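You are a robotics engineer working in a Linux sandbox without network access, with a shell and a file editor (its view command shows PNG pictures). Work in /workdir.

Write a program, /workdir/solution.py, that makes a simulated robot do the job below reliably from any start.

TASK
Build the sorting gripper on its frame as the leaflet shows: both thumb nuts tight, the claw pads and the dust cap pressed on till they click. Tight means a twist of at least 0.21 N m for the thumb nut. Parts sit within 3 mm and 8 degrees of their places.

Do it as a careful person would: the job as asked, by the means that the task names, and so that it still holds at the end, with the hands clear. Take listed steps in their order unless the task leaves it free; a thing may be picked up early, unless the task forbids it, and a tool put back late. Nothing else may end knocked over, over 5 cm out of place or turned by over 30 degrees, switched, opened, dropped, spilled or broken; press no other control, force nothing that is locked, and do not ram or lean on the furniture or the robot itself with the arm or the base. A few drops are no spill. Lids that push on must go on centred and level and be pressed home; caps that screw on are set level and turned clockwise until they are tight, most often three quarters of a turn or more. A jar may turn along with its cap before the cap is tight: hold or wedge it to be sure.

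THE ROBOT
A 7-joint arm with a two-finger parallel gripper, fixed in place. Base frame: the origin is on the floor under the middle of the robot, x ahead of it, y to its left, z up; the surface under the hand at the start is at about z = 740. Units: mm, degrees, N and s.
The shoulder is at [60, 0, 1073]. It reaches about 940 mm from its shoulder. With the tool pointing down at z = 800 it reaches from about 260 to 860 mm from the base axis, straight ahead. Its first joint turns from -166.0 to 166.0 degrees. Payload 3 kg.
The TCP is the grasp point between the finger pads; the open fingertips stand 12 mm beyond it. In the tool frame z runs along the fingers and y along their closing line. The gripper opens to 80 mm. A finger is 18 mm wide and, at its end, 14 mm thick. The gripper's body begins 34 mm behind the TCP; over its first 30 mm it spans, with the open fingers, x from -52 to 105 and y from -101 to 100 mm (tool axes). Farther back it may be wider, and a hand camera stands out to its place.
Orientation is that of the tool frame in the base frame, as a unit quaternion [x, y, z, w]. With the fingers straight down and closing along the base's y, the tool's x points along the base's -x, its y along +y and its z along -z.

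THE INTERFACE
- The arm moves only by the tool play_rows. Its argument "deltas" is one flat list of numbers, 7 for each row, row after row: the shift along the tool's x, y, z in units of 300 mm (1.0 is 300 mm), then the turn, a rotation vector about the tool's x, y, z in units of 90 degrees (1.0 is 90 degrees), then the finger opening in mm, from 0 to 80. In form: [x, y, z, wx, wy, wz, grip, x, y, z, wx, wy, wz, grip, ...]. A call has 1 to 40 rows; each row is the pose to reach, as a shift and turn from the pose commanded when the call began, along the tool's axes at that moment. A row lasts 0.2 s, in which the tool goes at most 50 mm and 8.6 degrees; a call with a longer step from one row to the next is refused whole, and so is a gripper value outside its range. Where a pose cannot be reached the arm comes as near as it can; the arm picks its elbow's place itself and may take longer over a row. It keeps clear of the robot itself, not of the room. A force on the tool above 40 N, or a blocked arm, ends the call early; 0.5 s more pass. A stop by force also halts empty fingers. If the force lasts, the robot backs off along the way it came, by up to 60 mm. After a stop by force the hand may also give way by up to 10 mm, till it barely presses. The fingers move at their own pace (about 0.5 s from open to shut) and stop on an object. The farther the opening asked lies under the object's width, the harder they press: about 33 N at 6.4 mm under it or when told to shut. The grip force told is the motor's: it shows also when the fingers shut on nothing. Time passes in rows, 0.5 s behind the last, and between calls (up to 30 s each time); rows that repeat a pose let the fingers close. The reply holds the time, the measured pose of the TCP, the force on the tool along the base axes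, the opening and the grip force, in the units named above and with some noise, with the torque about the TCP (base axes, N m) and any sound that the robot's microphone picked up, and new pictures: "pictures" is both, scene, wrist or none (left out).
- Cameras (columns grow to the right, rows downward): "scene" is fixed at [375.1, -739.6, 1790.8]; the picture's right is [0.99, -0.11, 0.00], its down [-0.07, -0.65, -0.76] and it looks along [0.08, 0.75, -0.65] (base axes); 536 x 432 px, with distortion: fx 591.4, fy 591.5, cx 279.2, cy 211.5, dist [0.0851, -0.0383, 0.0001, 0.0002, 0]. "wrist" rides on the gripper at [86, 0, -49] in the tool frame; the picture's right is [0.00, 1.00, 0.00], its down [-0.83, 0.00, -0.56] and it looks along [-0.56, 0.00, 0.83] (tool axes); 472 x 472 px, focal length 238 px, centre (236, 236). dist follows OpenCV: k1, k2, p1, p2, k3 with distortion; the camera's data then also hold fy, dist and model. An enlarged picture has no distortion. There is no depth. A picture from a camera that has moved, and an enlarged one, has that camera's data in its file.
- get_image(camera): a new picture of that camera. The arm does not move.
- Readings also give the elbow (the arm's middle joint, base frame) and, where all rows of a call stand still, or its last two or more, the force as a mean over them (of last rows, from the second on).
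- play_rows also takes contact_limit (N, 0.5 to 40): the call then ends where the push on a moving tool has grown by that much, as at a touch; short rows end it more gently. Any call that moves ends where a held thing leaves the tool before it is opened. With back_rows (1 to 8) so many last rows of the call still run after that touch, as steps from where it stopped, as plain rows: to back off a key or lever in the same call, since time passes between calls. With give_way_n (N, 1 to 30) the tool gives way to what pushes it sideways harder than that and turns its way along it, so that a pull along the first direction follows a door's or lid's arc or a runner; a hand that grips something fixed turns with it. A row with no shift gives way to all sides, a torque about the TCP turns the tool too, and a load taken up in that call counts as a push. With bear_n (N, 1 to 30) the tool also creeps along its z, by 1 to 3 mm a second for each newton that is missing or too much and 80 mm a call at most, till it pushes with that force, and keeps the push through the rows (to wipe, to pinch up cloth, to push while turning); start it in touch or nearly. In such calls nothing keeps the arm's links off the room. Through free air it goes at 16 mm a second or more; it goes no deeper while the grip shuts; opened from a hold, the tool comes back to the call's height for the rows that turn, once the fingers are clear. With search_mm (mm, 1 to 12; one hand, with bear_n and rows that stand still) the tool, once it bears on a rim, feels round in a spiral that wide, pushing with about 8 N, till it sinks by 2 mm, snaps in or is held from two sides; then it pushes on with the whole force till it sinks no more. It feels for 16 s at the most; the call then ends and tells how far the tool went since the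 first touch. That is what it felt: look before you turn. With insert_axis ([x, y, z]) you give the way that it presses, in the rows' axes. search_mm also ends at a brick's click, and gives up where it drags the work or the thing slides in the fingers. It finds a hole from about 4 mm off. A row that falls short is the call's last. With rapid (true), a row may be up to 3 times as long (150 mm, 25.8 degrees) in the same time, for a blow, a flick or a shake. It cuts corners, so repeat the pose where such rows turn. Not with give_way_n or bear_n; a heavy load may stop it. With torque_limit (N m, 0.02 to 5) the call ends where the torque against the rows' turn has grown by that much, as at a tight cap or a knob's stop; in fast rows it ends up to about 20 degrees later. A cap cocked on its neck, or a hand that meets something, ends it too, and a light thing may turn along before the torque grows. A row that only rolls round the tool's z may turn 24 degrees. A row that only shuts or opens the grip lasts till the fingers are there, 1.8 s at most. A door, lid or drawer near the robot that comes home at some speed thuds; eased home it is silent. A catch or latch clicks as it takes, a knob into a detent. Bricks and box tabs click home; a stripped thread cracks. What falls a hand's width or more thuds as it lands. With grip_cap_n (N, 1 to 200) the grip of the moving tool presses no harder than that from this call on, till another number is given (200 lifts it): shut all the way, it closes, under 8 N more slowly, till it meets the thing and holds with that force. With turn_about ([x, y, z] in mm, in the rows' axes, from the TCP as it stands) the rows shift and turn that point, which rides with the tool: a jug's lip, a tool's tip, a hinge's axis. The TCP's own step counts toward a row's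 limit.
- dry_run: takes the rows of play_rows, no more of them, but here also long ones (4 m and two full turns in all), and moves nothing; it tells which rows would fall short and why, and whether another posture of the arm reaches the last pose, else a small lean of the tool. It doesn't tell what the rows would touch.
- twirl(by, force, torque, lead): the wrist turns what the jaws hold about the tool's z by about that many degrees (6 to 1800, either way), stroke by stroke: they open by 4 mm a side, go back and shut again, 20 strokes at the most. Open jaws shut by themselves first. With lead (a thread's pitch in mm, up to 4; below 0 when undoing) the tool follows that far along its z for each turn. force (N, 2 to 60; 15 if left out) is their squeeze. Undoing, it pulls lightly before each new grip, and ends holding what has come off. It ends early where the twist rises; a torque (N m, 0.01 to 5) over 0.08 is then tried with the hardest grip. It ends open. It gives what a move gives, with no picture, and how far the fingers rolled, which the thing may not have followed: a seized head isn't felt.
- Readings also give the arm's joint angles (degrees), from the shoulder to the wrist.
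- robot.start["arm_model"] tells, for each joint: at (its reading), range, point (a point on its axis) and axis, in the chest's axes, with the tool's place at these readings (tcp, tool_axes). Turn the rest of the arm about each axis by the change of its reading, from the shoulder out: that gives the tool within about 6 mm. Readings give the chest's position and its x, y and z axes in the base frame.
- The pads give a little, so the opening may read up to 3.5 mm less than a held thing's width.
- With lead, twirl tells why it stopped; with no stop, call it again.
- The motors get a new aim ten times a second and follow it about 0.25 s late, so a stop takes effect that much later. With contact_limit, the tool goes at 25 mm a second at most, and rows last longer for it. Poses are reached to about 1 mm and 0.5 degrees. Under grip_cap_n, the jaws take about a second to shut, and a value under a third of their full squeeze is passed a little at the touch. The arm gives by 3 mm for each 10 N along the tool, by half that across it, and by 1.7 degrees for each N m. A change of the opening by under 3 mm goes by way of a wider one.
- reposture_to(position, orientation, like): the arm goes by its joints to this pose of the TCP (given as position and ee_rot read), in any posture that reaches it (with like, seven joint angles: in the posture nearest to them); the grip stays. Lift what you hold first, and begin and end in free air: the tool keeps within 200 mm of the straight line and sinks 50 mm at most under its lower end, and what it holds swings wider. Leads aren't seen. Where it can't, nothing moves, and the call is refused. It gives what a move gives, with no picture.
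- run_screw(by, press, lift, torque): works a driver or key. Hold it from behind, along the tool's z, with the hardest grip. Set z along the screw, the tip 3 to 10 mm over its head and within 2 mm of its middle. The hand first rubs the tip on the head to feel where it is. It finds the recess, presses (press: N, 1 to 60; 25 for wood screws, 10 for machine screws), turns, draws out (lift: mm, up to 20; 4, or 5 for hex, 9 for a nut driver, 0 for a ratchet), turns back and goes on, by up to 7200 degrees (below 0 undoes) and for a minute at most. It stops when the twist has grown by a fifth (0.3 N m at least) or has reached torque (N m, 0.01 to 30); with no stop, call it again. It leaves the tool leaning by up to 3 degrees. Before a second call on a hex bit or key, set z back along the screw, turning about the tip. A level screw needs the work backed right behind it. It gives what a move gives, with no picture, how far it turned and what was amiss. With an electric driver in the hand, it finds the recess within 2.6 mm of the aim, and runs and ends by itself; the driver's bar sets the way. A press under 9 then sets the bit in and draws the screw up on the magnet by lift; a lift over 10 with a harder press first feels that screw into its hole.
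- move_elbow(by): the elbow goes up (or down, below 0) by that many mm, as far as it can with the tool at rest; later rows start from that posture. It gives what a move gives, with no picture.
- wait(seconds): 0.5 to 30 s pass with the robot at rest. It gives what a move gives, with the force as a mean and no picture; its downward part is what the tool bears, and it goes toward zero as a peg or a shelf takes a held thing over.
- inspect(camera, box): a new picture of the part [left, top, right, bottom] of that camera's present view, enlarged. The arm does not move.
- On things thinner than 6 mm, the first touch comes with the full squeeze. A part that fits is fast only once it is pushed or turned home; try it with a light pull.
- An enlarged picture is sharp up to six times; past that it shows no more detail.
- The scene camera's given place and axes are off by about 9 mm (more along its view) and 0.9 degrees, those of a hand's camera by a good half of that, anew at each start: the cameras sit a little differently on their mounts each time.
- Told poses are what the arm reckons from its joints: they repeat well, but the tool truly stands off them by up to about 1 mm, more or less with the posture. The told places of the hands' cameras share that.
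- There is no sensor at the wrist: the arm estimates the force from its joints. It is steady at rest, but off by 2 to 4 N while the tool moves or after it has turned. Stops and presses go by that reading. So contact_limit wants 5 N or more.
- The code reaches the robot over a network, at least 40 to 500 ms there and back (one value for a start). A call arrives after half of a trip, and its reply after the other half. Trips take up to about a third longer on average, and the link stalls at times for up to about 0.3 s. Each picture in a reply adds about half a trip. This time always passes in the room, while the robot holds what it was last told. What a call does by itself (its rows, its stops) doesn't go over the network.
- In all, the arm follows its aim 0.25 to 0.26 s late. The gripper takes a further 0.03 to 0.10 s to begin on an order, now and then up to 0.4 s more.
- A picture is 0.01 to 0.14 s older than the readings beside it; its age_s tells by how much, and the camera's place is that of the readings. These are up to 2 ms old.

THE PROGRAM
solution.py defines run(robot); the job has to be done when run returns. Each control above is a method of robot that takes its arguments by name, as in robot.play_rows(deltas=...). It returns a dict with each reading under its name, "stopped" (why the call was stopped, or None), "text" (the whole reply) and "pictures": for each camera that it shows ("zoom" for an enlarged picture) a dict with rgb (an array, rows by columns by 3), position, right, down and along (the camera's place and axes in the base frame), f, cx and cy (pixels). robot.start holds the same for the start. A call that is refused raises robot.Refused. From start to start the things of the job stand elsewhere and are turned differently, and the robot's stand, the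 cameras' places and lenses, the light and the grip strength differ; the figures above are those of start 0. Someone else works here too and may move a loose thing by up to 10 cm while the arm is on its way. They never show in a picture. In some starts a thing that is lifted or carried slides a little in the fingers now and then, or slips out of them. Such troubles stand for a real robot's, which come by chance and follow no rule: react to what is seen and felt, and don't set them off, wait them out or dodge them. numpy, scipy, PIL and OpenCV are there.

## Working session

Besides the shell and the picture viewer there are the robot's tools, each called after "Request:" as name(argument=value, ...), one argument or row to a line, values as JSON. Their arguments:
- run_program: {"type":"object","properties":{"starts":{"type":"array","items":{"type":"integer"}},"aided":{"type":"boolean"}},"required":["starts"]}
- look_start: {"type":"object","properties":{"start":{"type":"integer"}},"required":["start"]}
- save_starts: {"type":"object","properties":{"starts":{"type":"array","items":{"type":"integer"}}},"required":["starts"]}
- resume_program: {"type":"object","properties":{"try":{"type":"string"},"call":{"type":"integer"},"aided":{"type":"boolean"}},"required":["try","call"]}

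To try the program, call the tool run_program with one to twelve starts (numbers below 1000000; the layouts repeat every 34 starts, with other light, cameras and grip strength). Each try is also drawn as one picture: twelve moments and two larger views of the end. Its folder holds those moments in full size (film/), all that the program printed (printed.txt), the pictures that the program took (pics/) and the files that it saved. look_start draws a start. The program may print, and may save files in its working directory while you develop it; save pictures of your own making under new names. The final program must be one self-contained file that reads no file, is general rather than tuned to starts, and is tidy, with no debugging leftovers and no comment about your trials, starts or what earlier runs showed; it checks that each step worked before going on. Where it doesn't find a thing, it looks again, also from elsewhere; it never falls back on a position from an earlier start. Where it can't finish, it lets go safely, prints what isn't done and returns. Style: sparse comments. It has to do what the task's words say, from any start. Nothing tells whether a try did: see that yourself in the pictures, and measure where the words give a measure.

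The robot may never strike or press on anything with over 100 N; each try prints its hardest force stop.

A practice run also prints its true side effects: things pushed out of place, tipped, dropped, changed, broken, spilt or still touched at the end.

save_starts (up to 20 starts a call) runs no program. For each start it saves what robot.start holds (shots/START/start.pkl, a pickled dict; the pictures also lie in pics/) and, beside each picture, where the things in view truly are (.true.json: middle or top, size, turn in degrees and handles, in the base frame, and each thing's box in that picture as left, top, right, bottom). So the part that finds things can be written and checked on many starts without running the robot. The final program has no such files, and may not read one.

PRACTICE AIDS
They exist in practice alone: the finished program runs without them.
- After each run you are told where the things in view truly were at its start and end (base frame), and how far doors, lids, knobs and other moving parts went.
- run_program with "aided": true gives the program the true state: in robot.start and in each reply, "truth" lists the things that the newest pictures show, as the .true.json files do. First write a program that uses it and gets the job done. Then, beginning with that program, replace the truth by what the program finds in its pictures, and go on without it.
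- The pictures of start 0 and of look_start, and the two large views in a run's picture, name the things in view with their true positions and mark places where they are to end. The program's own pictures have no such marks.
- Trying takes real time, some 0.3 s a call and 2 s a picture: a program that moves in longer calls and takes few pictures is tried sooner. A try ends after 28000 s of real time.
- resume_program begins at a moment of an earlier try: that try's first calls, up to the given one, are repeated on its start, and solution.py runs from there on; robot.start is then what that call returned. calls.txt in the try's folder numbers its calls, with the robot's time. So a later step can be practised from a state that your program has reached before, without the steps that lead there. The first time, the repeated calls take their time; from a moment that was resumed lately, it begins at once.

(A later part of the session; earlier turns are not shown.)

```bash
cd /workdir && wc -l src/*.py dev/*.py && cat src/10_geom.py src/20_kit.py src/25_kinds.py
```

```text
  175 src/10_geom.py
   69 src/20_kit.py
   40 src/25_kinds.py
  153 src/30_fit.py
   82 src/35_search.py
  171 src/40_arm.py
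  256 src/50_bench.py
   28 dev/base0.py
   17 dev/dbg.py
   23 dev/lib.py
    5 dev/m1.py
   57 dev/m2.py
   31 dev/t1.py
   39 dev/t2.py
   18 dev/t3.py
   26 dev/t3b.py
   37 dev/t4.py
   25 dev/t5.py
   10 dev/t6.py
   18 dev/t7.py
   18 dev/t8.py
   14 dev/t9.py
   11 dev/tools.py
 1323 total
import cv2
import numpy as np
from scipy import ndimage
from scipy.spatial.transform import Rotation

UP = np.array([0.0, 0.0, 1.0])


# ---------------------------------------------------------------- poses (4 x 4, mm, degrees)

def pose(x=0.0, y=0.0, z=0.0, yaw=0.0):
    c, s = np.cos(np.radians(yaw)), np.sin(np.radians(yaw))
    return np.array([[c, -s, 0, x], [s, c, 0, y], [0, 0, 1, z], [0, 0, 0, 1.0]])


def twist(v):
    """Pose from a shift and a rotation vector."""
    T = np.eye(4)
    T[:3, :3] = cv2.Rodrigues(np.radians(np.asarray(v[3:6], float)))[0]
    T[:3, 3] = v[:3]
    return T


def inv(T):
    return np.linalg.inv(T)


def apply(T, points):
    return np.asarray(points, float) @ T[:3, :3].T + T[:3, 3]


def shifted(T, by):
    return pose(*by) @ T


def raised(T, dz):
    return pose(z=dz) @ T


def yaw_of(T):
    return float(np.degrees(np.arctan2(T[1, 0], T[0, 0])))


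def tilt_of(T):
    return float(np.degrees(np.arccos(np.clip(T[2, 2], -1, 1))))


def turn_of(T):
    return Rotation.from_matrix(T[:3, :3]).as_rotvec(degrees=True)


def bearing(v):
    return float(np.degrees(np.arctan2(v[1], v[0])))


def wrap(angle, period=360.0):
    return (angle + period / 2) % period - period / 2


def norm(v):
    return np.linalg.norm(v, axis=-1)


def unit(v):
    return v / np.maximum(norm(v), 1e-9)[..., None]


# ---------------------------------------------------------------- solids

def circle(x, y, diameter, n=32):
    a = np.arange(n) * 2 * np.pi / n
    return np.c_[x + diameter / 2 * np.cos(a), y + diameter / 2 * np.sin(a)]


def box(x0, x1, y0, y1):
    return np.array([[x0, y0], [x1, y0], [x1, y1], [x0, y1]], float)


def cross2(a, b):
    return a[..., 0] * b[..., 1] - a[..., 1] * b[..., 0]


def anticlockwise(polygon):
    polygon = np.asarray(polygon, float)
    return polygon if cross2(polygon, np.roll(polygon, -1, 0)).sum() > 0 else polygon[::-1]


def walk(polygon, step):
    """Evenly spaced points on a closed outline, and its direction at each."""
    side = np.roll(polygon, -1, 0) - polygon
    run = np.r_[0, np.cumsum(norm(side))]
    n = max(12, int(run[-1] / step))
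    at = (np.arange(n) + 0.5) * run[-1] / n
    i = np.searchsorted(run, at) - 1
    along = unit(side)[i]
    return polygon[i] + along * (at - run[i])[:, None], along


def inside(polygon, points):
    a, b = polygon, np.roll(polygon, -1, 0)
    x, y = points[:, :1], points[:, 1:2]
    spans = (a[:, 1] > y) != (b[:, 1] > y)
    meet = a[:, 0] + (y - a[:, 1]) * (b[:, 0] - a[:, 0]) / (b[:, 1] - a[:, 1] + 1e-12)
    return (spans & (x < meet)).sum(1) % 2 == 1


def at_height(xy, z):
    return np.c_[xy, np.broadcast_to(z, len(xy))]


class Prism:
    """An upright extrusion. `marks` names the edges worth matching: top, bottom, sides."""

    def __init__(self, outline, z0, z1, holes=(), marks='tbs'):
        self.outline = anticlockwise(outline)
        self.z0, self.z1, self.holes, self.marks = z0, z1, holes, marks

    def edges(self, eye, step):
        found = []
        xy, along = walk(self.outline, step)
        facing = cross2(eye[:2] - xy, along) > 0
        for mark, z, open_to_eye in (('t', self.z1, eye[2] > self.z1), ('b', self.z0, eye[2] < self.z0)):
            if mark in self.marks:
                keep = facing | open_to_eye
                found.append((at_height(xy[keep], z), at_height(along[keep], 0)))
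                for hole in self.holes if open_to_eye else ():
                    rim, way = walk(hole, step)
                    found.append((at_height(rim, z), at_height(way, 0)))
        if 's' in self.marks:
            side = np.roll(self.outline, -1, 0) - self.outline
            front = cross2(eye[:2] - self.outline, side) > 0
            n = max(1, int((self.z1 - self.z0) / step))
            heights = self.z0 + (np.arange(n) + 0.5) * (self.z1 - self.z0) / n
            for corner in self.outline[front != np.roll(front, 1)]:
                found.append((at_height(np.tile(corner, (n, 1)), heights), np.tile(UP, (n, 1))))
        return found

    def hides(self, points, eye):
        ray = eye - points
        dz = np.where(np.abs(ray[:, 2]) < 1e-6, 1e-6, ray[:, 2])
        ta, tb = (self.z0 + 0.05 - points[:, 2]) / dz, (self.z1 - 0.05 - points[:, 2]) / dz
        t0 = np.maximum(np.minimum(ta, tb), 0.4 / norm(ray))
        t1 = np.minimum(np.maximum(ta, tb), 1.0)
        p = points[:, :2] + ray[:, :2] * t0[:, None]
        q = points[:, :2] + ray[:, :2] * t1[:, None]
        near = ((t1 > t0) & (np.minimum(p, q) < self.outline.max(0)).all(1)
                & (np.maximum(p, q) > self.outline.min(0)).all(1))
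        hidden = np.zeros(len(points), bool)
        if near.any():
            p, q = p[near, None], q[near, None]
            a, b = self.outline, np.roll(self.outline, -1, 0)
            cut = ((cross2(b - a, p - a) * cross2(b - a, q - a) < 0)
                   & (cross2(q - p, a - p) * cross2(q - p, b - p) < 0))
            hidden[near] = cut.any(1) | inside(a, p[:, 0])
        return hidden


def hidden_by(shape, T, points, eye):
    back = inv(T)
    points, eye = apply(back, points), apply(back, eye)
    return np.any([prism.hides(points, eye) for prism in shape], 0)


def visible_edges(shape, T, view, step, others=()):
    """Edge points and directions of a shape, in its own axes, that a view should show."""
    eye = apply(inv(T), view.eye)
    found = [e for prism in shape for e in prism.edges(eye, step)]
    points, along = np.vstack([e[0] for e in found]), np.vstack([e[1] for e in found])
    keep = view.shows(apply(T, points))
    points, along = points[keep], along[keep]
    keep = np.ones(len(points), bool)
    for other, place in [(shape, T), *others, *view.blockers]:
        keep &= ~hidden_by(other, place, apply(T, points), view.eye)
    return points[keep], along[keep]


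# ---------------------------------------------------------------- the kit
# Frame axes: origin on the table midway between the posts, y towards the air cylinder.

def arc(x, y, radius, first, last, n):
    a = np.radians(np.linspace(first, last, n))
    return np.c_[x + radius * np.cos(a), y + radius * np.sin(a)]


def slot(a, b, width):
    way = bearing(np.subtract(b, a))
    return np.vstack([arc(*b, width / 2, way - 90, way + 90, 9), arc(*a, width / 2, way + 90, way + 270, 9)])


def pin(x, y, diameter, z0, z1, chamfer=1.2):
    return [Prism(circle(x, y, diameter), z0, z1 - 1.6 * chamfer, marks='s'),
            Prism(circle(x, y, diameter - 2 * chamfer), z1 - 1.6 * chamfer, z1, marks='t')]


SIDES = (-1, 1)
DECK = [(60, -18), (85, 28), (85, 52), (36, 124), (-36, 124), (-85, 52), (-85, 28), (-60, -18)]
POST_TOP = 78.6


def frame_shape():
    shape = [Prism(box(-95, 95, -178, 195), 0, 6.2), Prism(DECK, 19, 25.4, marks='t'),
             Prism(box(-25.9, 25.9, 72.1, 99.8), 25.4, 28.5, marks='t'), *pin(0, 85, 10, 28.5, 41.7, 1),
             Prism(box(-8, 8, 100, 112), 28, 38, marks=''), Prism(box(-23, 23, 112, 182), 19, 61, marks=''),
             Prism(box(-30, 30, 124, 184), 6, 25.4, marks=''),
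             Prism(circle(0, 0, 20.8, 6)[:, ::-1] + [0, 162], 61, 65.5), *pin(0, 162, 10, 65.5, 76.6)]
    for s in SIDES:
        shape += [Prism(box(23 * s, 57 * s, -168, -118), 6.2, 28.4, marks='ts'),
                  Prism(box(29.2 * s, 33.7 * s, 60.5, 103.7), 25.4, 33.2),
                  Prism(circle(40 * s, 0, 9.9), 25.4, 62, marks='s'),
                  Prism(circle(40 * s, 0, 9), 62, 76, marks=''),
                  Prism(circle(40 * s, 0, 6), 76, POST_TOP, marks='t'),
                  *pin(28.75 * s, -159, 5.9, 28.4, 37, 1), *pin(51.25 * s, -159, 5.9, 28.4, 37, 1)]
    return shape


def claw_shape(side):
    flip = np.array([side, 1])
    outline = np.vstack([arc(0, 0, 19, 86, 251.5, 12),
                         [(15.9, -59.7), (-7.1, -97.7), (-7.1, -165.3), (0, -172), (7.1, -165.3), (7.1, -105.3)],
                         arc(30, -59.9, 12, -43, 26.6, 5), arc(0, 0, 19, -30.2, 22.4, 4),
                         arc(30, 40, 10.9, -36.9, 143.1, 11)])
    holes = [circle(0, 0, 18.6), circle(30 * side, -59.9, 7.3), circle(19 * side, -40, 7.3)]
    return [Prism(outline * flip, 0, 14, holes), *pin(30 * side, 40, 8, 14, 30), *pin(0, -128, 6, 14, 19, 0.75)]


FRAME = frame_shape()
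BUSH = [Prism(circle(0, 0, 32, 48), 0, 3), Prism(circle(0, 0, 18, 48), 3, 17.6, [circle(0, 0, 10.8)])]
SPACER = [Prism(circle(0, 0, 23, 48), 0, 17.2, [circle(0, 0, 10.8)])]
YOKE = [Prism(box(-27.9, 27.9, -11.95, 11.95), 0, 13.7, [circle(0, 0, 11.2)]),
        *pin(-18, 0, 8, 13.7, 30), *pin(18, 0, 8, 13.7, 30)]
LINK = [Prism(slot((-34.4, 0), (34.4, 0), 18), 0.3, 9.7, [circle(34.4 * s, 0, 9.3) for s in SIDES])]
COVER = [Prism(DECK, 0, 5, [circle(40 * s, 0, 11.4) for s in SIDES]
               + [slot((22 * s, y + 14), (46 * s, y), 6) for s in SIDES for y in (32, 48, 64)], marks='t'),
         Prism(box(-8, 8, 27, 80), 5, 28, marks='')]
NUT = [Prism(circle(0, 0, 2, 36) * np.tile([15.9, 14.2, 14.2], 12)[:, None], 4.4, 15.6, [circle(0, 0, 9.4)]),
       Prism(circle(0, 0, 20), 0, 4.4, marks='')]
PAD = [Prism(box(-14.6, 14.6, -17.85, 17.85), 12, 18.6, [circle(0, 0, 7.1)], marks='ts'),
       *[Prism(box(7.6 * s, 14.6 * s, -17.85, 17.85), 0.1, 12, marks='bs') for s in SIDES]]
CAP = [Prism(circle(0, 0, 19, 48), 0.3, 16.3)]

# The leaflet is a leaning board; its axes start at the middle of its lower edge, y to the back.
LEAFLET = [Prism(box(-210, 210, 0, 298), -3, 0, marks='t')]
LEAFLET_LEAN = twist([0, 0, 8, 60, 0, 0])

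LEAFLET_BULK = [Prism(box(-213, 213, -8, 303), -110, 1)]


class Grip:
    """Where the fingers hold a part: spot, fingertip height, width and the hand's headings, in its axes."""

    def __init__(self, x, y, tip, width, headings):
        self.x, self.y, self.tip, self.width, self.headings = x, y, tip, width, headings


class Kind:
    """`period` is the turn after which the part looks the same again; 0 for a round one."""

    def __init__(self, name, shape, count, colour, anchor, period, grips):
        self.name, self.shape, self.count, self.colour = name, shape, count, colour
        self.anchor, self.period, self.grips = np.array(anchor, float), period, grips
        self.skin = np.vstack([at_height(walk(p.outline, 4)[0], z) for p in shape for z in (p.z0, p.z1)])
        self.middle = (self.skin.min(0) + self.skin.max(0)) / 2
        self.radius = float(norm((self.skin - self.middle)[:, :2]).max())
        self.step = self.radius / 80 + 0.6
        self.yaws = np.arange(0, period or 1, np.clip(200 / self.radius, 2.5, 10))
        self.face = np.vstack([at_height(xy + 2.0 * way[:, ::-1] * [-1, 1], shape[0].z1)
                               for xy, way in [walk(shape[0].outline, 4)]])


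ANY_WAY = tuple(range(0, 360, 10))
KINDS = {kind.name: kind for kind in [
    Kind('bush', BUSH, 2, 'brass', (0, 0, 3), 0, [Grip(0, 0, 8, 18, ANY_WAY)]),
    *[Kind(name, claw_shape(s), 1, 'orange', (12 * s, -25, 14), 360,
           [Grip(15 * s, -30.2, 4.5, 22.4, (90 + 26.4 * s, 270 + 26.4 * s))])
      for name, s in (('left claw', -1), ('right claw', 1))],
    Kind('yoke', YOKE, 1, 'grey', (0, 0, 13.7), 180, [Grip(0, 0, 6, 56, (90, 270))]),
    Kind('link', LINK, 2, 'blue', (0, 0, 10), 180, [Grip(0, 0, 2, 18, (0, 180))]),
    Kind('spacer', SPACER, 2, 'black', (0, 0, 12), 0, [Grip(0, 0, 4, 23, ANY_WAY)]),
    Kind('cover', COVER, 1, 'grey', (0, 53, 5), 360, [Grip(0, 50, 9, 16, (90, 270))]),
    Kind('nut', NUT, 2, 'brass', (9, 0, 15.6), 30, [Grip(0, 0, 3, 31, tuple(range(15, 360, 30)))]),
    Kind('pad', PAD, 2, 'black', (0, 0, 14), 180, [Grip(0, 0, 5, 29, (90, 270))]),
    Kind('cap', CAP, 1, 'red', (0, 0, 12), 0, [Grip(0, 0, 4, 19, ANY_WAY)]),
]}
```

```bash
cd /workdir && cat src/30_fit.py src/35_search.py
```

```text
# ---------------------------------------------------------------- pictures and edge fitting

class View:
    """A picture without distortion; `mount` corrects the camera pose that came with it."""

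    def __init__(self, picture, mount=np.eye(4), blockers=()):
        self.rgb = np.ascontiguousarray(picture['rgb'], np.uint8)
        self.f, self.centre = float(picture['f']), np.array([picture['cx'], picture['cy']], float) - 0.5
        self.told = np.eye(4)
        axes = np.c_[picture['right'], picture['down'], picture['along']]
        self.told[:3, :3] = Rotation.from_matrix(axes).as_matrix()
        self.told[:3, 3] = picture['position']
        self.blockers, self.white = list(blockers), None
        self.masks, self.maps = {}, None
        self.size = np.array(self.rgb.shape[1::-1])
        self.tone = np.log(cv2.GaussianBlur(self.rgb.astype(np.float32), (0, 0), 0.9) + 25)
        self.remount(mount)

    def remount(self, mount):
        self.T = self.told @ mount
        self.eye = self.T[:3, 3]

    def mask(self, colour):
        if colour not in self.masks:
            self.masks[colour] = colour_mask(self, colour)
        return self.masks[colour]

    def edge_maps(self):
        if self.maps is None:
            self.maps = edge_maps(self.tone)
        return self.maps

    def project(self, points, T=None):
        T = self.T if T is None else T
        local = (np.asarray(points, float) - T[:3, 3]) @ T[:3, :3]
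        return self.centre + self.f * local[..., :2] / np.maximum(local[..., 2:], 1e-3)

    def mm_per_px(self, points):
        return np.maximum((np.asarray(points, float) - self.eye) @ self.T[:3, 2], 1.0) / self.f

    def shows(self, points, margin=4):
        px = self.project(points)
        return ((px > margin) & (px < self.size - 1 - margin)).all(-1)

    def on_level(self, px, z):
        px = (np.asarray(px, float) - self.centre) / self.f
        ray = px @ self.T[:3, :2].T + self.T[:3, 2]
        return self.eye + ray * (z - self.eye[2]) / np.minimum(ray[..., 2:], -1e-3)

    def normals(self, points, along):
        px = self.project(points)
        way = unit(self.project(points + 0.1 * along) - px)
        return px, np.stack([-way[..., 1], way[..., 0]], -1)


def sample(image, px):
    flat = px.reshape(-1, 2).astype(np.float32)
    grid = np.resize(flat, (len(flat) // 1024 + 1, 1024, 2))
    out = cv2.remap(image, grid, None, cv2.INTER_LINEAR, borderMode=cv2.BORDER_REPLICATE)
    return out.reshape(-1, *image.shape[2:])[:len(flat)].reshape(*px.shape[:-1], *image.shape[2:])


class Matches:
    """For each model edge point, the picture's edges that lie across it within `reach` mm."""

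    def __init__(self, view, T, points, along, reach, step):
        self.view, self.points = view, points
        world = apply(T, points)
        self.px, self.normal = view.normals(world, along @ T[:3, :3].T)
        self.scale = view.mm_per_px(world)
        self.sigma = np.hypot(0.12, 0.3 * self.scale)
        typical = float(np.median(self.scale))
        pitch = max(0.5, 0.08 / typical)
        span = max(2, int(round(0.15 / typical / pitch)))
        n = int(np.clip(reach / typical, 3, 90) / pitch) + span + 1
        across = np.arange(-n, n + 1) * pitch
        beside = np.linspace(-1, 1, 5) * np.clip(min(0.4 * step, 0.7) / typical, 1, 6)
        way = self.normal[:, ::-1] * [1, -1]
        grid = (self.px[:, None, None] + self.normal[:, None, None] * across[:, None, None]
                + way[:, None, None] * beside[:, None])
        profile = sample(view.tone, grid).mean(2)
        change = profile[:, 2 * span:] - profile[:, :-2 * span]
        grey = change.mean(-1)
        slope = np.sqrt(grey ** 2 + 1.5 * ((change - grey[..., None]) ** 2).mean(-1))
        floor = np.median(slope, 1, keepdims=True) if slope.shape[1] > 8 * span else slope.min(1, keepdims=True)
        left, mid, right = slope[:, :-2], slope[:, 1:-1], slope[:, 2:]
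        peak = np.where((mid > left) & (mid >= right), np.maximum(mid - floor, 0), 0)
        where = across[span + 1:-span - 1] + pitch * 0.5 * (left - right) / np.minimum(left - 2 * mid + right, -1e-6)
        best = np.argsort(-peak, 1)[:, :4]
        self.where, strength = np.take_along_axis(where, best, 1), np.take_along_axis(peak, best, 1)
        self.worth = strength ** 2 / (strength ** 2 + 0.04 ** 2) * (strength / (strength[:, :1] + 1e-6)) ** 0.35

    def moved(self, T, camera=None):
        return ((self.view.project(apply(T, self.points), camera) - self.px) * self.normal).sum(1)

    def choose(self, moved, tolerance):
        """The likeliest edge for each point, and how much it counts."""
        tolerance = np.maximum(tolerance, 2.5 * self.sigma)
        off = (self.where - moved[:, None]) * (self.scale / tolerance)[:, None]
        weight = self.worth * np.exp(-0.5 * np.minimum(off ** 2, 60))
        pick, rows = weight.argmax(1), np.arange(len(moved))
        return self.where[rows, pick], weight[rows, pick]


def settle(matches, motion, spread, tolerances, start=None):
    """Robust Gauss-Newton. motion(x, matches) gives the points' travel; spread is the prior on x."""
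    spread = np.asarray(spread, float)
    free = np.flatnonzero(spread > 0)
    x = np.zeros(len(spread)) if start is None else start.copy()
    gain = np.concatenate([m.scale / m.sigma for m in matches])
    for tolerance in tolerances:
        now = [motion(x, m) for m in matches]
        target, weight = (np.concatenate(v) for v in zip(*[m.choose(d, tolerance) for m, d in zip(matches, now)]))
        now = np.concatenate(now)
        slopes = np.array([np.concatenate([motion(x + 0.01 * np.eye(len(x))[k], m) for m in matches]) - now
                           for k in free]).T / 0.01
        w = 0.3 * weight * gain ** 2
        system = slopes.T @ (slopes * w[:, None]) + np.diag(spread[free] ** -2.0)
        x[free] += np.linalg.solve(system, slopes.T @ (w * (target - now)) - x[free] / spread[free] ** 2)
    return x


def gather(shape, T, views, reach, step, others=()):
    found = [(view, *visible_edges(shape, T, view, step, others)) for view in views]
    return [Matches(view, T, points, along, reach, step) for view, points, along in found if len(points) > 3]


def fit(shape, T, views, spread, reaches=(4, 1.5), step=1.5, others=(), about=np.eye(4)):
    """Refine a pose on the edges of the pictures. Returns it with the share of edges confirmed."""
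    before, after = T @ about, inv(about)
    x, matches = np.zeros(6), []
    for reach in reaches:
        matches = gather(shape, before @ twist(x) @ after, views, reach, step, others)
        if sum(len(m.points) for m in matches) < 12:
            return T, 0.0
        tolerances = np.geomspace(reach / 2, reach / 7, 5)
        x = settle(matches, lambda v, m: m.moved(before @ twist(v) @ after), spread, tolerances, x)
    T = before @ twist(x) @ after
    return T, float(np.concatenate([m.choose(m.moved(T), 0.4)[1] for m in matches]).mean())


def fit_with_mount(shape, T, mount, views, reaches, step=3):
    """Like fit for a shape on the table, but also refines the camera mount that the views share."""
    x, spread = np.zeros(12), (15, 15, 0, 0, 0, 3, 10, 10, 15, 1.5, 1.5, 1.5)
    for reach in reaches:
        matches = gather(shape, T @ twist(x), views, reach, step)
        x = settle(matches, lambda v, m: m.moved(T @ twist(v), m.view.told @ mount @ twist(v[6:])),
                   spread, np.geomspace(reach / 2, reach / 6, 6), x)
        for view in views:
            view.remount(mount @ twist(x[6:]))
    return T @ twist(x), mount @ twist(x[6:])


# ---------------------------------------------------------------- searching a picture

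def colour_mask(view, colour):
    """Pixels that may have this colour, judged against the table's."""
    rgb = np.log(cv2.GaussianBlur(view.rgb.astype(np.float32), (0, 0), 1.2) + 6) - view.white
    red, yellow = rgb[..., 0] - rgb[..., 1], rgb[..., 1] - rgb[..., 2]
    warm, light = red + yellow, rgb.mean(-1)
    if colour == 'black':
        small = cv2.resize(light, None, fx=0.25, fy=0.25, interpolation=cv2.INTER_AREA)
        n = int(np.clip(view.f / 18, 9, 99))
        around = cv2.resize(cv2.morphologyEx(small, cv2.MORPH_CLOSE, np.ones((n, n))), light.shape[::-1])
        return (light < around - 0.15) & (np.abs(warm) < 0.6)
    return {'orange': (red > 0.35) & (yellow > 0.1), 'brass': (red > 0.08) & (red < 0.65) & (yellow > 0.3),
            'red': (red > 0.55) & (yellow < 0.35), 'blue': warm < -0.65, 'slate': warm < -0.2,
            'grey': np.abs(warm + 0.1) < 0.45, 'any': light > -9}[colour]


def edge_maps(tone):
    """For eight directions, how surely an edge crosses near each pixel."""
    gx, gy = (cv2.Sobel(tone, cv2.CV_32F, *d) / 8 for d in ((1, 0), (0, 1)))
    xx, yy, xy = (cv2.GaussianBlur(g.mean(-1), (0, 0), 0.8) for g in (gx * gx, gy * gy, gx * gy))
    power, angle = np.hypot(xx - yy, 2 * xy), 0.5 * np.arctan2(2 * xy, xx - yy)
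    sure = power / (power + 0.012 ** 2 + 6 * np.median(power) + 0.5 * cv2.GaussianBlur(power, (0, 0), 3))
    maps = [sure * np.cos(angle - k * np.pi / 8).astype(np.float32) ** 6 for k in range(8)]
    return np.array([cv2.GaussianBlur(cv2.dilate(m, np.ones((3, 3))), (0, 0), 0.8) for m in maps])


def search(shape, view, level, mask, anchor, yaws, rest=np.eye(4), stride=2, keep=4):
    """Rough poses of a shape that rests at this level with its anchor point on the mask, best first."""
    maps = view.edge_maps()
    anchor = apply(rest, anchor)
    px = np.argwhere(mask[::stride, ::stride])[:, ::-1] * stride
    spots = view.on_level(px, level + anchor[2])
    step = sum(cv2.arcLength(o.astype(np.float32), True) for p in shape for o in (p.outline, *p.holes)) / 70
    tiles = np.unique(np.floor(px / (0.3 * view.f)), axis=0, return_inverse=True)[1].ravel()
    found = []
    for tile in np.unique(tiles):
        here = spots[tiles == tile]
        middle = here.mean(0)
        for yaw in yaws:
            T = pose(*middle, yaw) @ pose(*-anchor) @ rest
            edges = [e for prism in shape for e in prism.edges(apply(inv(T), view.eye), step)]
            points = apply(T, np.vstack([e[0] for e in edges]))
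            normal = view.normals(points, np.vstack([e[1] for e in edges]) @ T[:3, :3].T)[1]
            way = np.round(np.arctan2(normal[:, 1], normal[:, 0]) * 8 / np.pi).astype(int) % 8
            shifts = here - middle
            for part in (slice(None, None, 4), slice(None)):
                at = np.clip(np.rint(view.project(points[part] + shifts[:, None])), 0, view.size - 1).astype(int)
                score = maps[way[part], at[..., 1], at[..., 0]].mean(1)
                order = np.argsort(-score)[:20 + len(score) // 12]
                shifts, score = shifts[order], score[order]
            found += [(s, middle + d, shifted(T, d)) for s, d in distinct(zip(score, shifts), 12, 2)]
    return [(s, T) for s, _, T in distinct(sorted(found, key=lambda f: -f[0]), 12, keep)]


def distinct(ranked, apart, most):
    kept = []
    for item in ranked:
        if all(norm(item[1] - other[1]) > apart for other in kept):
            kept.append(item)
            if len(kept) == most:
                break
    return kept


def undistorted(picture):
    if 'dist' not in picture:
        return picture
    f, cx, cy = picture['f'], picture['cx'] - 0.5, picture['cy'] - 0.5
    lens = np.array([[f, 0, cx], [0, picture.get('fy', f), cy], [0, 0, 1.0]])
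    ideal = np.array([[f, 0, cx], [0, f, cy], [0, 0, 1.0]])
    rgb = np.ascontiguousarray(picture['rgb'], np.uint8)
    return {**picture, 'rgb': cv2.undistort(rgb, lens, np.asarray(picture['dist'], float), None, ideal)}


def table_white(views):
    """The commonest bright colour, which is the table's."""
    rgb = np.log(np.vstack([cv2.blur(v.rgb, (5, 5))[::6, ::6].reshape(-1, 3) for v in views]) + 6.0)
    light = rgb.mean(1)
    return np.median(rgb[light >= np.median(light)], 0).astype(np.float32)
```

```bash
cd /workdir && cat src/40_arm.py src/50_bench.py
```

```text
# ---------------------------------------------------------------- the hand and the arm

TABLE = 740.0
TIP = 12.0
SHOULDER = np.array([60.0, 0.0, 1073.0])
DOWN = np.diag([-1.0, 1.0, -1.0, 1.0])
CAMERA = np.array([[0, -0.82682, -0.56246, 86], [1, 0, 0, 0], [0, -0.56246, 0.82682, -49], [0, 0, 0, 1]])


def tool_at(x, y, z, heading, lean=0.0, roll=0.0):
    """Fingers down, the camera looking towards `heading`; `lean` tips the fingers away from that."""
    return pose(x, y, z, heading) @ DOWN @ twist([0, 0, 0, roll, 0, 0]) @ twist([0, 0, 0, 0, lean, 0])


def heading_of(T):
    q = Rotation.from_matrix((T @ DOWN)[:3, :3]).as_quat()
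    return float(np.degrees(2 * np.arctan2(q[2], q[3])))


def outward(point):
    return bearing(point[:2] - SHOULDER[:2])


def distance_out(point):
    return float(norm(point[:2] - SHOULDER[:2]))


def wrist_turn(T):
    """The hand's heading against the arm's, unwrapped over the last joint's range."""
    return wrap(heading_of(T) - outward(T[:3, 3]) - 45) + 45


def stretch_and_turn(T):
    """Shoulder-to-wrist distance and the last joint's turn, with the elbow up."""
    z = T[:3, 2]
    axis = T[:3, 3] - 207 * z - SHOULDER
    forearm = unit(axis * [1, 1, 0])
    for _ in range(3):
        offset = unit(forearm - (forearm @ z) * z)
        wrist = axis - 88 * offset
        d = norm(wrist)
        bend = np.arccos(np.clip((d * d + 392.8 ** 2 - 326.6 ** 2) / (2 * d * 392.8), -1, 1))
        pitch = max(np.arcsin(wrist[2] / d) - bend - 0.212, -1.0, np.arcsin(z[2]) + 0.15)
        forearm = unit(wrist * [1, 1, 0]) * np.cos(pitch) + UP * np.sin(pitch)
    turn = np.degrees(np.arctan2(np.cross(offset, T[:3, 0]) @ z, -offset @ T[:3, 0]))
    return d, wrap(turn - 45) + 45


def in_reach(T, spare=0.0):
    stretch, turn = stretch_and_turn(T)
    return 204 + spare < stretch < 717.5 - spare and -113 + spare < turn < 203 - spare


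def hand_shape(opening):
    shape = [Prism(box(-24, 24, -103, 103), -105, -34)]
    for s in SIDES:
        inner = opening / 2
        shape += [Prism(box(-9.5, 9.5, s * (inner - 0.3), s * (inner + 15)), -7, TIP + 0.5),
                  Prism(box(-11, 11, s * (inner + 8), s * (inner + 27)), -34, -7)]
    return shape


def slab(x0, x1, y0, y1, z, step):
    x, y = (np.linspace(a, b, int(abs(b - a) / step) + 2) for a, b in ((x0, x1), (y0, y1)))
    return at_height(np.stack(np.meshgrid(x, y), -1).reshape(-1, 2), z)


BODY_SKIN = np.vstack([slab(-21, 21, -101, 101, -34, 7), slab(-52, -30, -17, 17, -44, 9),
                       slab(70, 106, -20, 20, -46, 9), slab(70, 108, -20, 20, -80, 20),
                       *[at_height(walk(box(-32, 32, -104, 104), 20)[0], z) for z in (-65, -105)],
                       *[at_height(circle(0, 0, 180, 24), z) for z in (-135, -200, -270)]])


def hand_skin(opening):
    fingers = [slab(-9, 9, s * opening / 2, s * (opening / 2 + np.interp(z, (-23, TIP), (26.5, 14))), z, 5)
               for s in SIDES for z in (TIP, 8, 3, -3, -10, -17, -25)]
    return np.vstack([BODY_SKIN, *fingers])


def clearance(points, solids, enough=20.0):
    """Least distance from the points to the solids, capped at `enough`."""
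    least = enough
    for shape, T in solids:
        local = apply(inv(T), points)
        for prism in shape:
            low, high = np.r_[prism.outline.min(0), prism.z0], np.r_[prism.outline.max(0), prism.z1]
            near = local[((local > low - least) & (local < high + least)).all(1)]
            if len(near):
                side = np.roll(prism.outline, -1, 0) - prism.outline
                rel = near[:, None, :2] - prism.outline
                t = np.clip((rel * side).sum(-1) / np.maximum((side * side).sum(-1), 1e-9), 0, 1)
                flat = norm(rel - t[..., None] * side).min(1) * ~inside(prism.outline, near)
                upright = np.maximum(0, np.maximum(prism.z0 - near[:, 2], near[:, 2] - prism.z1))
                least = min(least, float(np.hypot(flat, upright).min()))
    return least


def between(A, B, spacing=25.0):
    """Poses from A (left out) to B, turning the hand the way that its last joint can."""
    turns = wrist_turn(A), wrist_turn(B)
    leans = [turn_of(inv(tool_at(0, 0, 0, heading_of(T))) @ T) for T in (A, B)]
    n = int(max(norm(B[:3, 3] - A[:3, 3]) / spacing, abs(turns[1] - turns[0]) / 12, norm(leans[1] - leans[0]) / 6)) + 1
    path = []
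    for t in np.arange(1, n) / n:
        p, turn, lean = (a + (b - a) * t for a, b in ((A[:3, 3], B[:3, 3]), turns, leans))
        path.append(tool_at(*p, outward(p) + turn) @ twist([0, 0, 0, *lean]))
    return path + [B]


class Arm:
    def __init__(self, robot):
        self.robot = robot
        self.heard = ''
        self.read(robot.start)
        self.opening = min(self.width, 80.0)

    def read(self, reply):
        self.reply = reply
        self.T = pose(*reply['position'])
        self.T[:3, :3] = Rotation.from_quat(reply['ee_rot']).as_matrix()
        self.width = float(reply['grip_width'])
        self.force = np.array(reply['contact_force'], float)
        self.stopped = reply['stopped']
        debug_reply(reply)
        return reply

    def play(self, poses, **options):
        steps = [inv(self.T) @ T for T in poses]
        rows = [np.r_[step[:3, 3] / 300, turn_of(step) / 90, self.opening] for step in steps]
        self.read(self.robot.play_rows(deltas=np.ravel(rows).tolist(), **options))
        return not self.stopped

    def follow(self, path, speed=220.0, **options):
        """Through the poses, easing in and out. False if something stopped the move."""
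        path = [self.T, *path]
        legs = [inv(a) @ b for a, b in zip(path, path[1:])]
        legs = [np.r_[leg[:3, 3], turn_of(leg)] for leg in legs]
        ends = np.cumsum([0] + [max(norm(leg[:3]) / (0.2 * speed), norm(leg[3:]) / 7.8, 1e-6) for leg in legs])
        pace = np.ones(int(np.ceil(ends[-1])))
        if speed > 60:
            pace = np.r_[0.4, pace, 0.4]
        poses = []
        for at in np.cumsum(pace) * ends[-1] / pace.sum():
            i = min(np.searchsorted(ends, at), len(legs)) - 1
            poses.append(path[i] @ twist(legs[i] * (at - ends[i]) / (ends[i + 1] - ends[i])))
        while poses:
            n = 1
            while n < min(40, len(poses)) and norm(turn_of(inv(self.T) @ poses[n])) < 150:
                n += 1
            if not self.play(poses[:n], **options):
                return False
            poses = poses[n:]
        return True

    def move(self, T, speed=220.0, **options):
        return self.follow(between(self.T, T), speed, **options)

    def settle_on(self, T, within=0.2):
        for _ in range(3):
            if norm(self.T[:3, 3] - T[:3, 3]) < within or not self.move(T, 50):
                break
        return not self.stopped

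    def set_opening(self, opening, **options):
        self.opening = float(np.clip(opening, 0, 80))
        self.play([self.T] * 2, **options)

    def rest(self):
        self.read(self.robot.wait(seconds=0.5))


# ---------------------------------------------------------------- what is known of the bench

class Setback(Exception):
    """A step did not work out; it may be tried again."""


ON_TABLE = (8, 8, 0.3, 0, 0, 10)


class Part:
    def __init__(self, kind, T, score=1.0):
        self.kind, self.T, self.score = kind, T, score

    @property
    def middle(self):
        return apply(self.T, self.kind.middle)

    @property
    def solid(self):
        return self.kind.shape, self.T

    @property
    def skin(self):
        return apply(self.T, self.kind.skin)

    def overlaps(self, other):
        if norm(self.middle - other.middle) > self.kind.radius + other.kind.radius:
            return False
        return any(inside(a.kind.shape[0].outline, apply(inv(a.T) @ b.T, b.kind.face)).mean() > 0.12
                   for a, b in ((self, other), (other, self)))


def colour_share(kind, T, view):
    face = apply(T, kind.face)
    face = face[view.shows(face)]
    if len(face) < 0.6 * len(kind.face):
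        return 0.0
    px = np.rint(view.project(face)).astype(int)
    return float(view.mask(kind.colour)[px[:, 1], px[:, 0]].mean())


def silhouettes(view, solids):
    mask = np.zeros(view.rgb.shape[:2], np.uint8)
    for shape, T in solids:
        for prism in shape:
            outline = prism.outline if len(prism.outline) > 8 else np.vstack([prism.outline, walk(prism.outline, 15)[0]])
            corners = apply(T, np.vstack([at_height(outline, z) for z in (prism.z0, prism.z1)]))
            corners = corners[(corners - view.eye) @ view.T[:3, 2] > 8]
            if len(corners) > 2:
                cv2.fillConvexPoly(mask, cv2.convexHull(np.rint(view.project(corners)).astype(np.int32)), 1)
    return mask > 0


def detect(view, kinds, allowed):
    """The parts of these kinds that lie on the table within the allowed pixels."""
    found = []
    for kind in kinds:
        mask = view.mask(kind.colour) & allowed
        if kind.colour == 'grey':
            n = int(np.clip(0.8 * kind.radius * view.f / (view.eye[2] - TABLE), 9, 151))
            mask &= cv2.blur(view.edge_maps().max(0), (n, n)) > 0.2
        for rough, T in search(kind.shape, view, TABLE, mask, kind.anchor, kind.yaws, keep=kind.count + 3):
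            if rough > 0.3:
                T, score = fit(kind.shape, T, [view], ON_TABLE, (5, 2.5), kind.radius / 25 + 0.8)
                if score > 0.45 and colour_share(kind, T, view) > 0.5:
                    found.append(Part(kind, T, score))
    return found


def likeliest(parts):
    """Of overlapping finds the best one, and no more of a kind than the kit has."""
    kept = []
    for part in sorted(parts, key=lambda p: -p.score - 0.002 * p.kind.radius):
        if sum(p.kind is part.kind for p in kept) < part.kind.count and not any(part.overlaps(p) for p in kept):
            kept.append(part)
    return kept


class Bench:
    """The frame, the leaflet and the parts, as the cameras found them, and the ways between them."""

    def __init__(self, robot):
        self.robot, self.arm = robot, Arm(robot)
        self.mount = np.eye(4)
        self.frame = self.leaflet = self.white = None
        self.loose, self.fitted = [], {}
        self.held = None

    def solids(self, but=None):
        fixed = [(FRAME, self.frame), (LEAFLET_BULK, self.leaflet)]
        return fixed + [p.solid for p in [*self.loose, *self.fitted.values()] if p is not but]

    def carried(self):
        return [(self.held.kind.shape, self.arm.T @ self.held.T)] if self.held else []

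    # ---- moving

    def route(self, goal):
        start = self.arm.T
        skin = hand_skin(max(self.arm.width, self.arm.opening))[::2]
        if self.held:
            skin = np.vstack([skin, self.held.skin])
        solids = self.solids()
        needed = min(clearance(apply(T, skin), solids, 13) for T in (start, goal)) - 1
        for rise in (0, 25, 50, 80, 120, 200, 280):
            for pull in (0, 80, 160, 260):
                level = min(max(start[2, 3], goal[2, 3]) + rise, TABLE + 400)
                stops = [T.copy() for T in (start, *between(start, goal, 150)[:-1], goal)]
                for T in stops:
                    out = distance_out(T[:3, 3])
                    T[:2, 3] += unit(T[:2, 3] - SHOULDER[:2]) * (max(out - pull, min(out, 330) if T is stops[0] or T is stops[-1] else 330) - out)
                    T[2, 3] = level if rise else T[2, 3]
                path = [T for a, b in zip([start, *stops], [*stops, goal]) for T in between(a, b, 15)]
                if all(in_reach(T, -2) for T in path[2:]) and all(
                        clearance(apply(T, skin), solids, 13) >= needed for T in path):
                    return path
        raise Setback('no clear way for the hand')

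    def travel(self, goal, speed=220.0):
        if not self.arm.follow(self.route(goal), speed):
            raise Setback(f'stopped on the way ({self.arm.stopped})')
        self.arm.rest()

    def over_frame(self, x, y, z, heading):
        """A tool pose in the frame's axes, drawn in to where the arm reaches."""
        T = self.frame @ tool_at(x, y, z, heading)
        for _ in range(60):
            if in_reach(T, 8):
                break
            T[:2, 3] += unit(T[:2, 3] - SHOULDER[:2]) * 10 * np.sign(500 - distance_out(T[:3, 3]))
        return T

    # ---- looking

    def wrist_view(self, picture):
        axes = np.c_[picture['right'], picture['down'], picture['along']]
        self.arm.T[:3, :3] = Rotation.from_matrix(axes @ CAMERA[:3, :3].T).as_matrix()
        hand = hand_shape(self.arm.width), self.arm.T.copy()
        view = View({**picture, 'position': apply(self.arm.T, CAMERA[:3, 3])}, self.mount, [hand])
        view.white = self.white
        return view

    def wide(self):
        return self.wrist_view(self.robot.get_image(camera='wrist')['pictures']['wrist'])

    def enlarged(self, middle, half):
        size = len(self.robot.start['pictures']['wrist']['rgb'])
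        half = int(np.clip(half, size / 12, size / 2))
        x, y = np.clip(np.rint(middle), half, size - half).astype(int).tolist()
        return self.robot.inspect(camera='wrist', box=[x - half, y - half, x + half, y + half])['pictures']['zoom']

    def close_up(self, points, margin=8):
        """An enlarged wrist picture that just holds these points."""
        lens = self.robot.start['pictures']['wrist']
        local = apply(inv(self.arm.T @ CAMERA @ self.mount), points)
        px = local[:, :2] / np.maximum(local[:, 2:], 5) * lens['f'] + [lens['cx'], lens['cy']]
        px = np.clip(px, 0, len(lens['rgb']))
        half = np.ptp(px, axis=0).max() / 2 + margin
        if half > 0.42 * len(lens['rgb']):
            return self.wide()
        return self.wrist_view(self.enlarged((px.min(0) + px.max(0)) / 2, half))

    def mosaic(self):
        """The wrist picture at twice the resolution, pieced together from enlargements."""
        picture = self.robot.get_image(camera='wrist')['pictures']['wrist']
        size = len(picture['rgb'])
        whole = {**picture, **{key: 2 * picture[key] for key in ('f', 'cx', 'cy')}}
        whole['rgb'] = cv2.resize(np.ascontiguousarray(picture['rgb']), None, fx=2, fy=2, interpolation=cv2.INTER_CUBIC)
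        for middle in ((0.25, 0.7), (0.75, 0.7), (0.25, 0.25), (0.75, 0.25)):
            piece = self.enlarged(np.multiply(middle, size), size / 4 + 2)
            k = whole['f'] / piece['f']
            place = np.array([[k, 0, whole['cx'] - 0.5 - k * (piece['cx'] - 0.5)],
                              [0, k, whole['cy'] - 0.5 - k * (piece['cy'] - 0.5)]])
            cv2.warpAffine(np.ascontiguousarray(piece['rgb']), place, (2 * size, 2 * size), whole['rgb'],
                           cv2.INTER_LINEAR, cv2.BORDER_TRANSPARENT)
        return self.wrist_view(whole)

    def table_pixels(self, view, centre=None, radius=0.0):
        """The pixels that show bare table or loose parts, optionally only around a spot."""
        px = np.stack(np.meshgrid(*map(np.arange, view.size)), -1)
        spots = view.on_level(px, TABLE + 10)
        local = apply(inv(self.frame), spots)
        allowed = (np.abs(local[..., 0]) < 720) & (local[..., 1] > -290) & (local[..., 1] < 520)
        allowed &= norm(spots - view.eye) < 2.3 * (view.eye[2] - TABLE)
        if centre is not None:
            allowed &= norm((spots - centre)[..., :2]) < radius
        return allowed & ~silhouettes(view, [(FRAME, self.frame), (LEAFLET, self.leaflet), *view.blockers])

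    def find_frame_in(self, picture):
        view = View(undistorted(picture))
        view.white = table_white([view])
        slate = cv2.erode(view.mask('slate').astype(np.uint8), np.ones((7, 7))) > 0
        fits = [fit(FRAME, T, [view], (20, 20, 15, 0, 0, 5), (12, 6), 5)
                for _, T in search(FRAME, view, TABLE, slate, (0, -70, 6), range(0, 360, 3), keep=2)]
        T, score = max(fits, key=lambda f: f[1], default=(None, 0))
        if score < 0.5:
            return False
        self.frame = raised(T, TABLE - T[2, 3])
        behind = apply(inv(T), view.on_level(np.stack(np.meshgrid(*map(np.arange, view.size)), -1), T[2, 3]))
        behind = (np.abs(behind[..., 0]) < 300) & (np.abs(behind[..., 1] - 300) < 130)
        fits = [fit(LEAFLET, L, [view], (10, 10, 3, 0.3, 3, 3), (12, 6), 5) for _, L in
                search(LEAFLET, view, T[2, 3], behind, (0, 0, 0), yaw_of(T) + np.arange(-36, 36, 1.5), LEAFLET_LEAN, keep=2)]
        L, score = max(fits, key=lambda f: f[1], default=(None, 0))
        if score > 0.6:
            self.leaflet = self.frame @ inv(T) @ L
        return score > 0.6

    def find_frame(self):
        if self.find_frame_in(self.robot.start['pictures']['scene']):
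            return
        for way in outward(self.arm.T[:3, 3]) * 0.3 + np.array([0, 45, 90, -45, -90]):
            self.arm.move(tool_at(*apply(pose(*SHOULDER[:2], TABLE + 400, way), (400, 0, 0)), way))
            if any(self.find_frame_in(self.robot.get_image(camera=c)['pictures'][c]) for c in ('scene', 'wrist')):
                return
        raise Setback('the frame and the leaflet were not found')

    def calibrate(self):
        """Views of the frame from three sides give both its place and how the wrist camera sits."""
        leaflet = inv(self.frame) @ self.leaflet
        self.travel(self.over_frame(0, -70, 260, 90))
        views = [self.wide()]
        near = silhouettes(views[0], [([Prism(circle(0, -70, 160), 5, 6)], self.frame)])
        found = search(FRAME, views[0], TABLE, near, (0, -70, 6), yaw_of(self.frame) + np.arange(-4.5, 5, 1.5))
        T, score = max((fit(FRAME, T, views, (15, 15, 15, 1, 1, 3), (12, 6, 3), 4) for _, T in found), key=lambda f: f[1])
        self.frame = pose(*T[:2, 3], TABLE, yaw_of(T))
        self.leaflet = self.frame @ leaflet
        self.mount = inv(views[0].told) @ self.frame @ inv(T) @ views[0].T
        views[0].remount(self.mount)
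        ahead = outward(self.frame[:3, 3]) - yaw_of(self.frame)
        for heading, height in ((ahead + 100, 170), (ahead + 10, 135), (ahead - 80, 170)):
            self.travel(self.over_frame(0, 0, height, heading))
            views += [self.wide(), self.close_up(apply(self.frame, at_height(box(-50, 50, -18, 105), 30)))]
        self.frame, self.mount = fit_with_mount(FRAME, self.frame, self.mount, views, (14, 10, 6, 3, 1.5))
        self.leaflet = self.frame @ leaflet
        T, score = fit(LEAFLET, self.leaflet, views[:1], (15, 15, 0, 0, 0, 3), (30, 15, 6), 6, about=inv(LEAFLET_LEAN))
        debug('leaflet', score, T[:3, 3] - self.leaflet[:3, 3], yaw_of(T) - yaw_of(self.leaflet))
        debug_keep('leaflet', views[0], self.leaflet, T)
        if score > 0.6:
            self.leaflet = T
        score = fit(FRAME, self.frame, views, (0.01,) * 6, (1.5,), 4)[1]
        debug('calibrated', score, self.frame[:3, 3], yaw_of(self.frame), self.mount[:3, 3], turn_of(self.mount))
        if score < 0.55:
            self.mount = np.eye(4)
            raise Setback('the wrist camera could not be calibrated on the frame')

    def survey_from(self, x, y, z, heading):
        self.travel(self.over_frame(x, y, z, heading))
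        view = self.mosaic()
        allowed = self.table_pixels(view)
        if self.white is None:
            bare = self.table_pixels(view, apply(self.frame, (x, 0, 0)), 170)
            view.white = self.white = np.log(np.median(view.rgb[bare], 0) + 6).astype(np.float32)
        debug_keep('survey', view, self.frame, self.leaflet)
        self.loose = likeliest(self.loose + detect(view, KINDS.values(), allowed))
```

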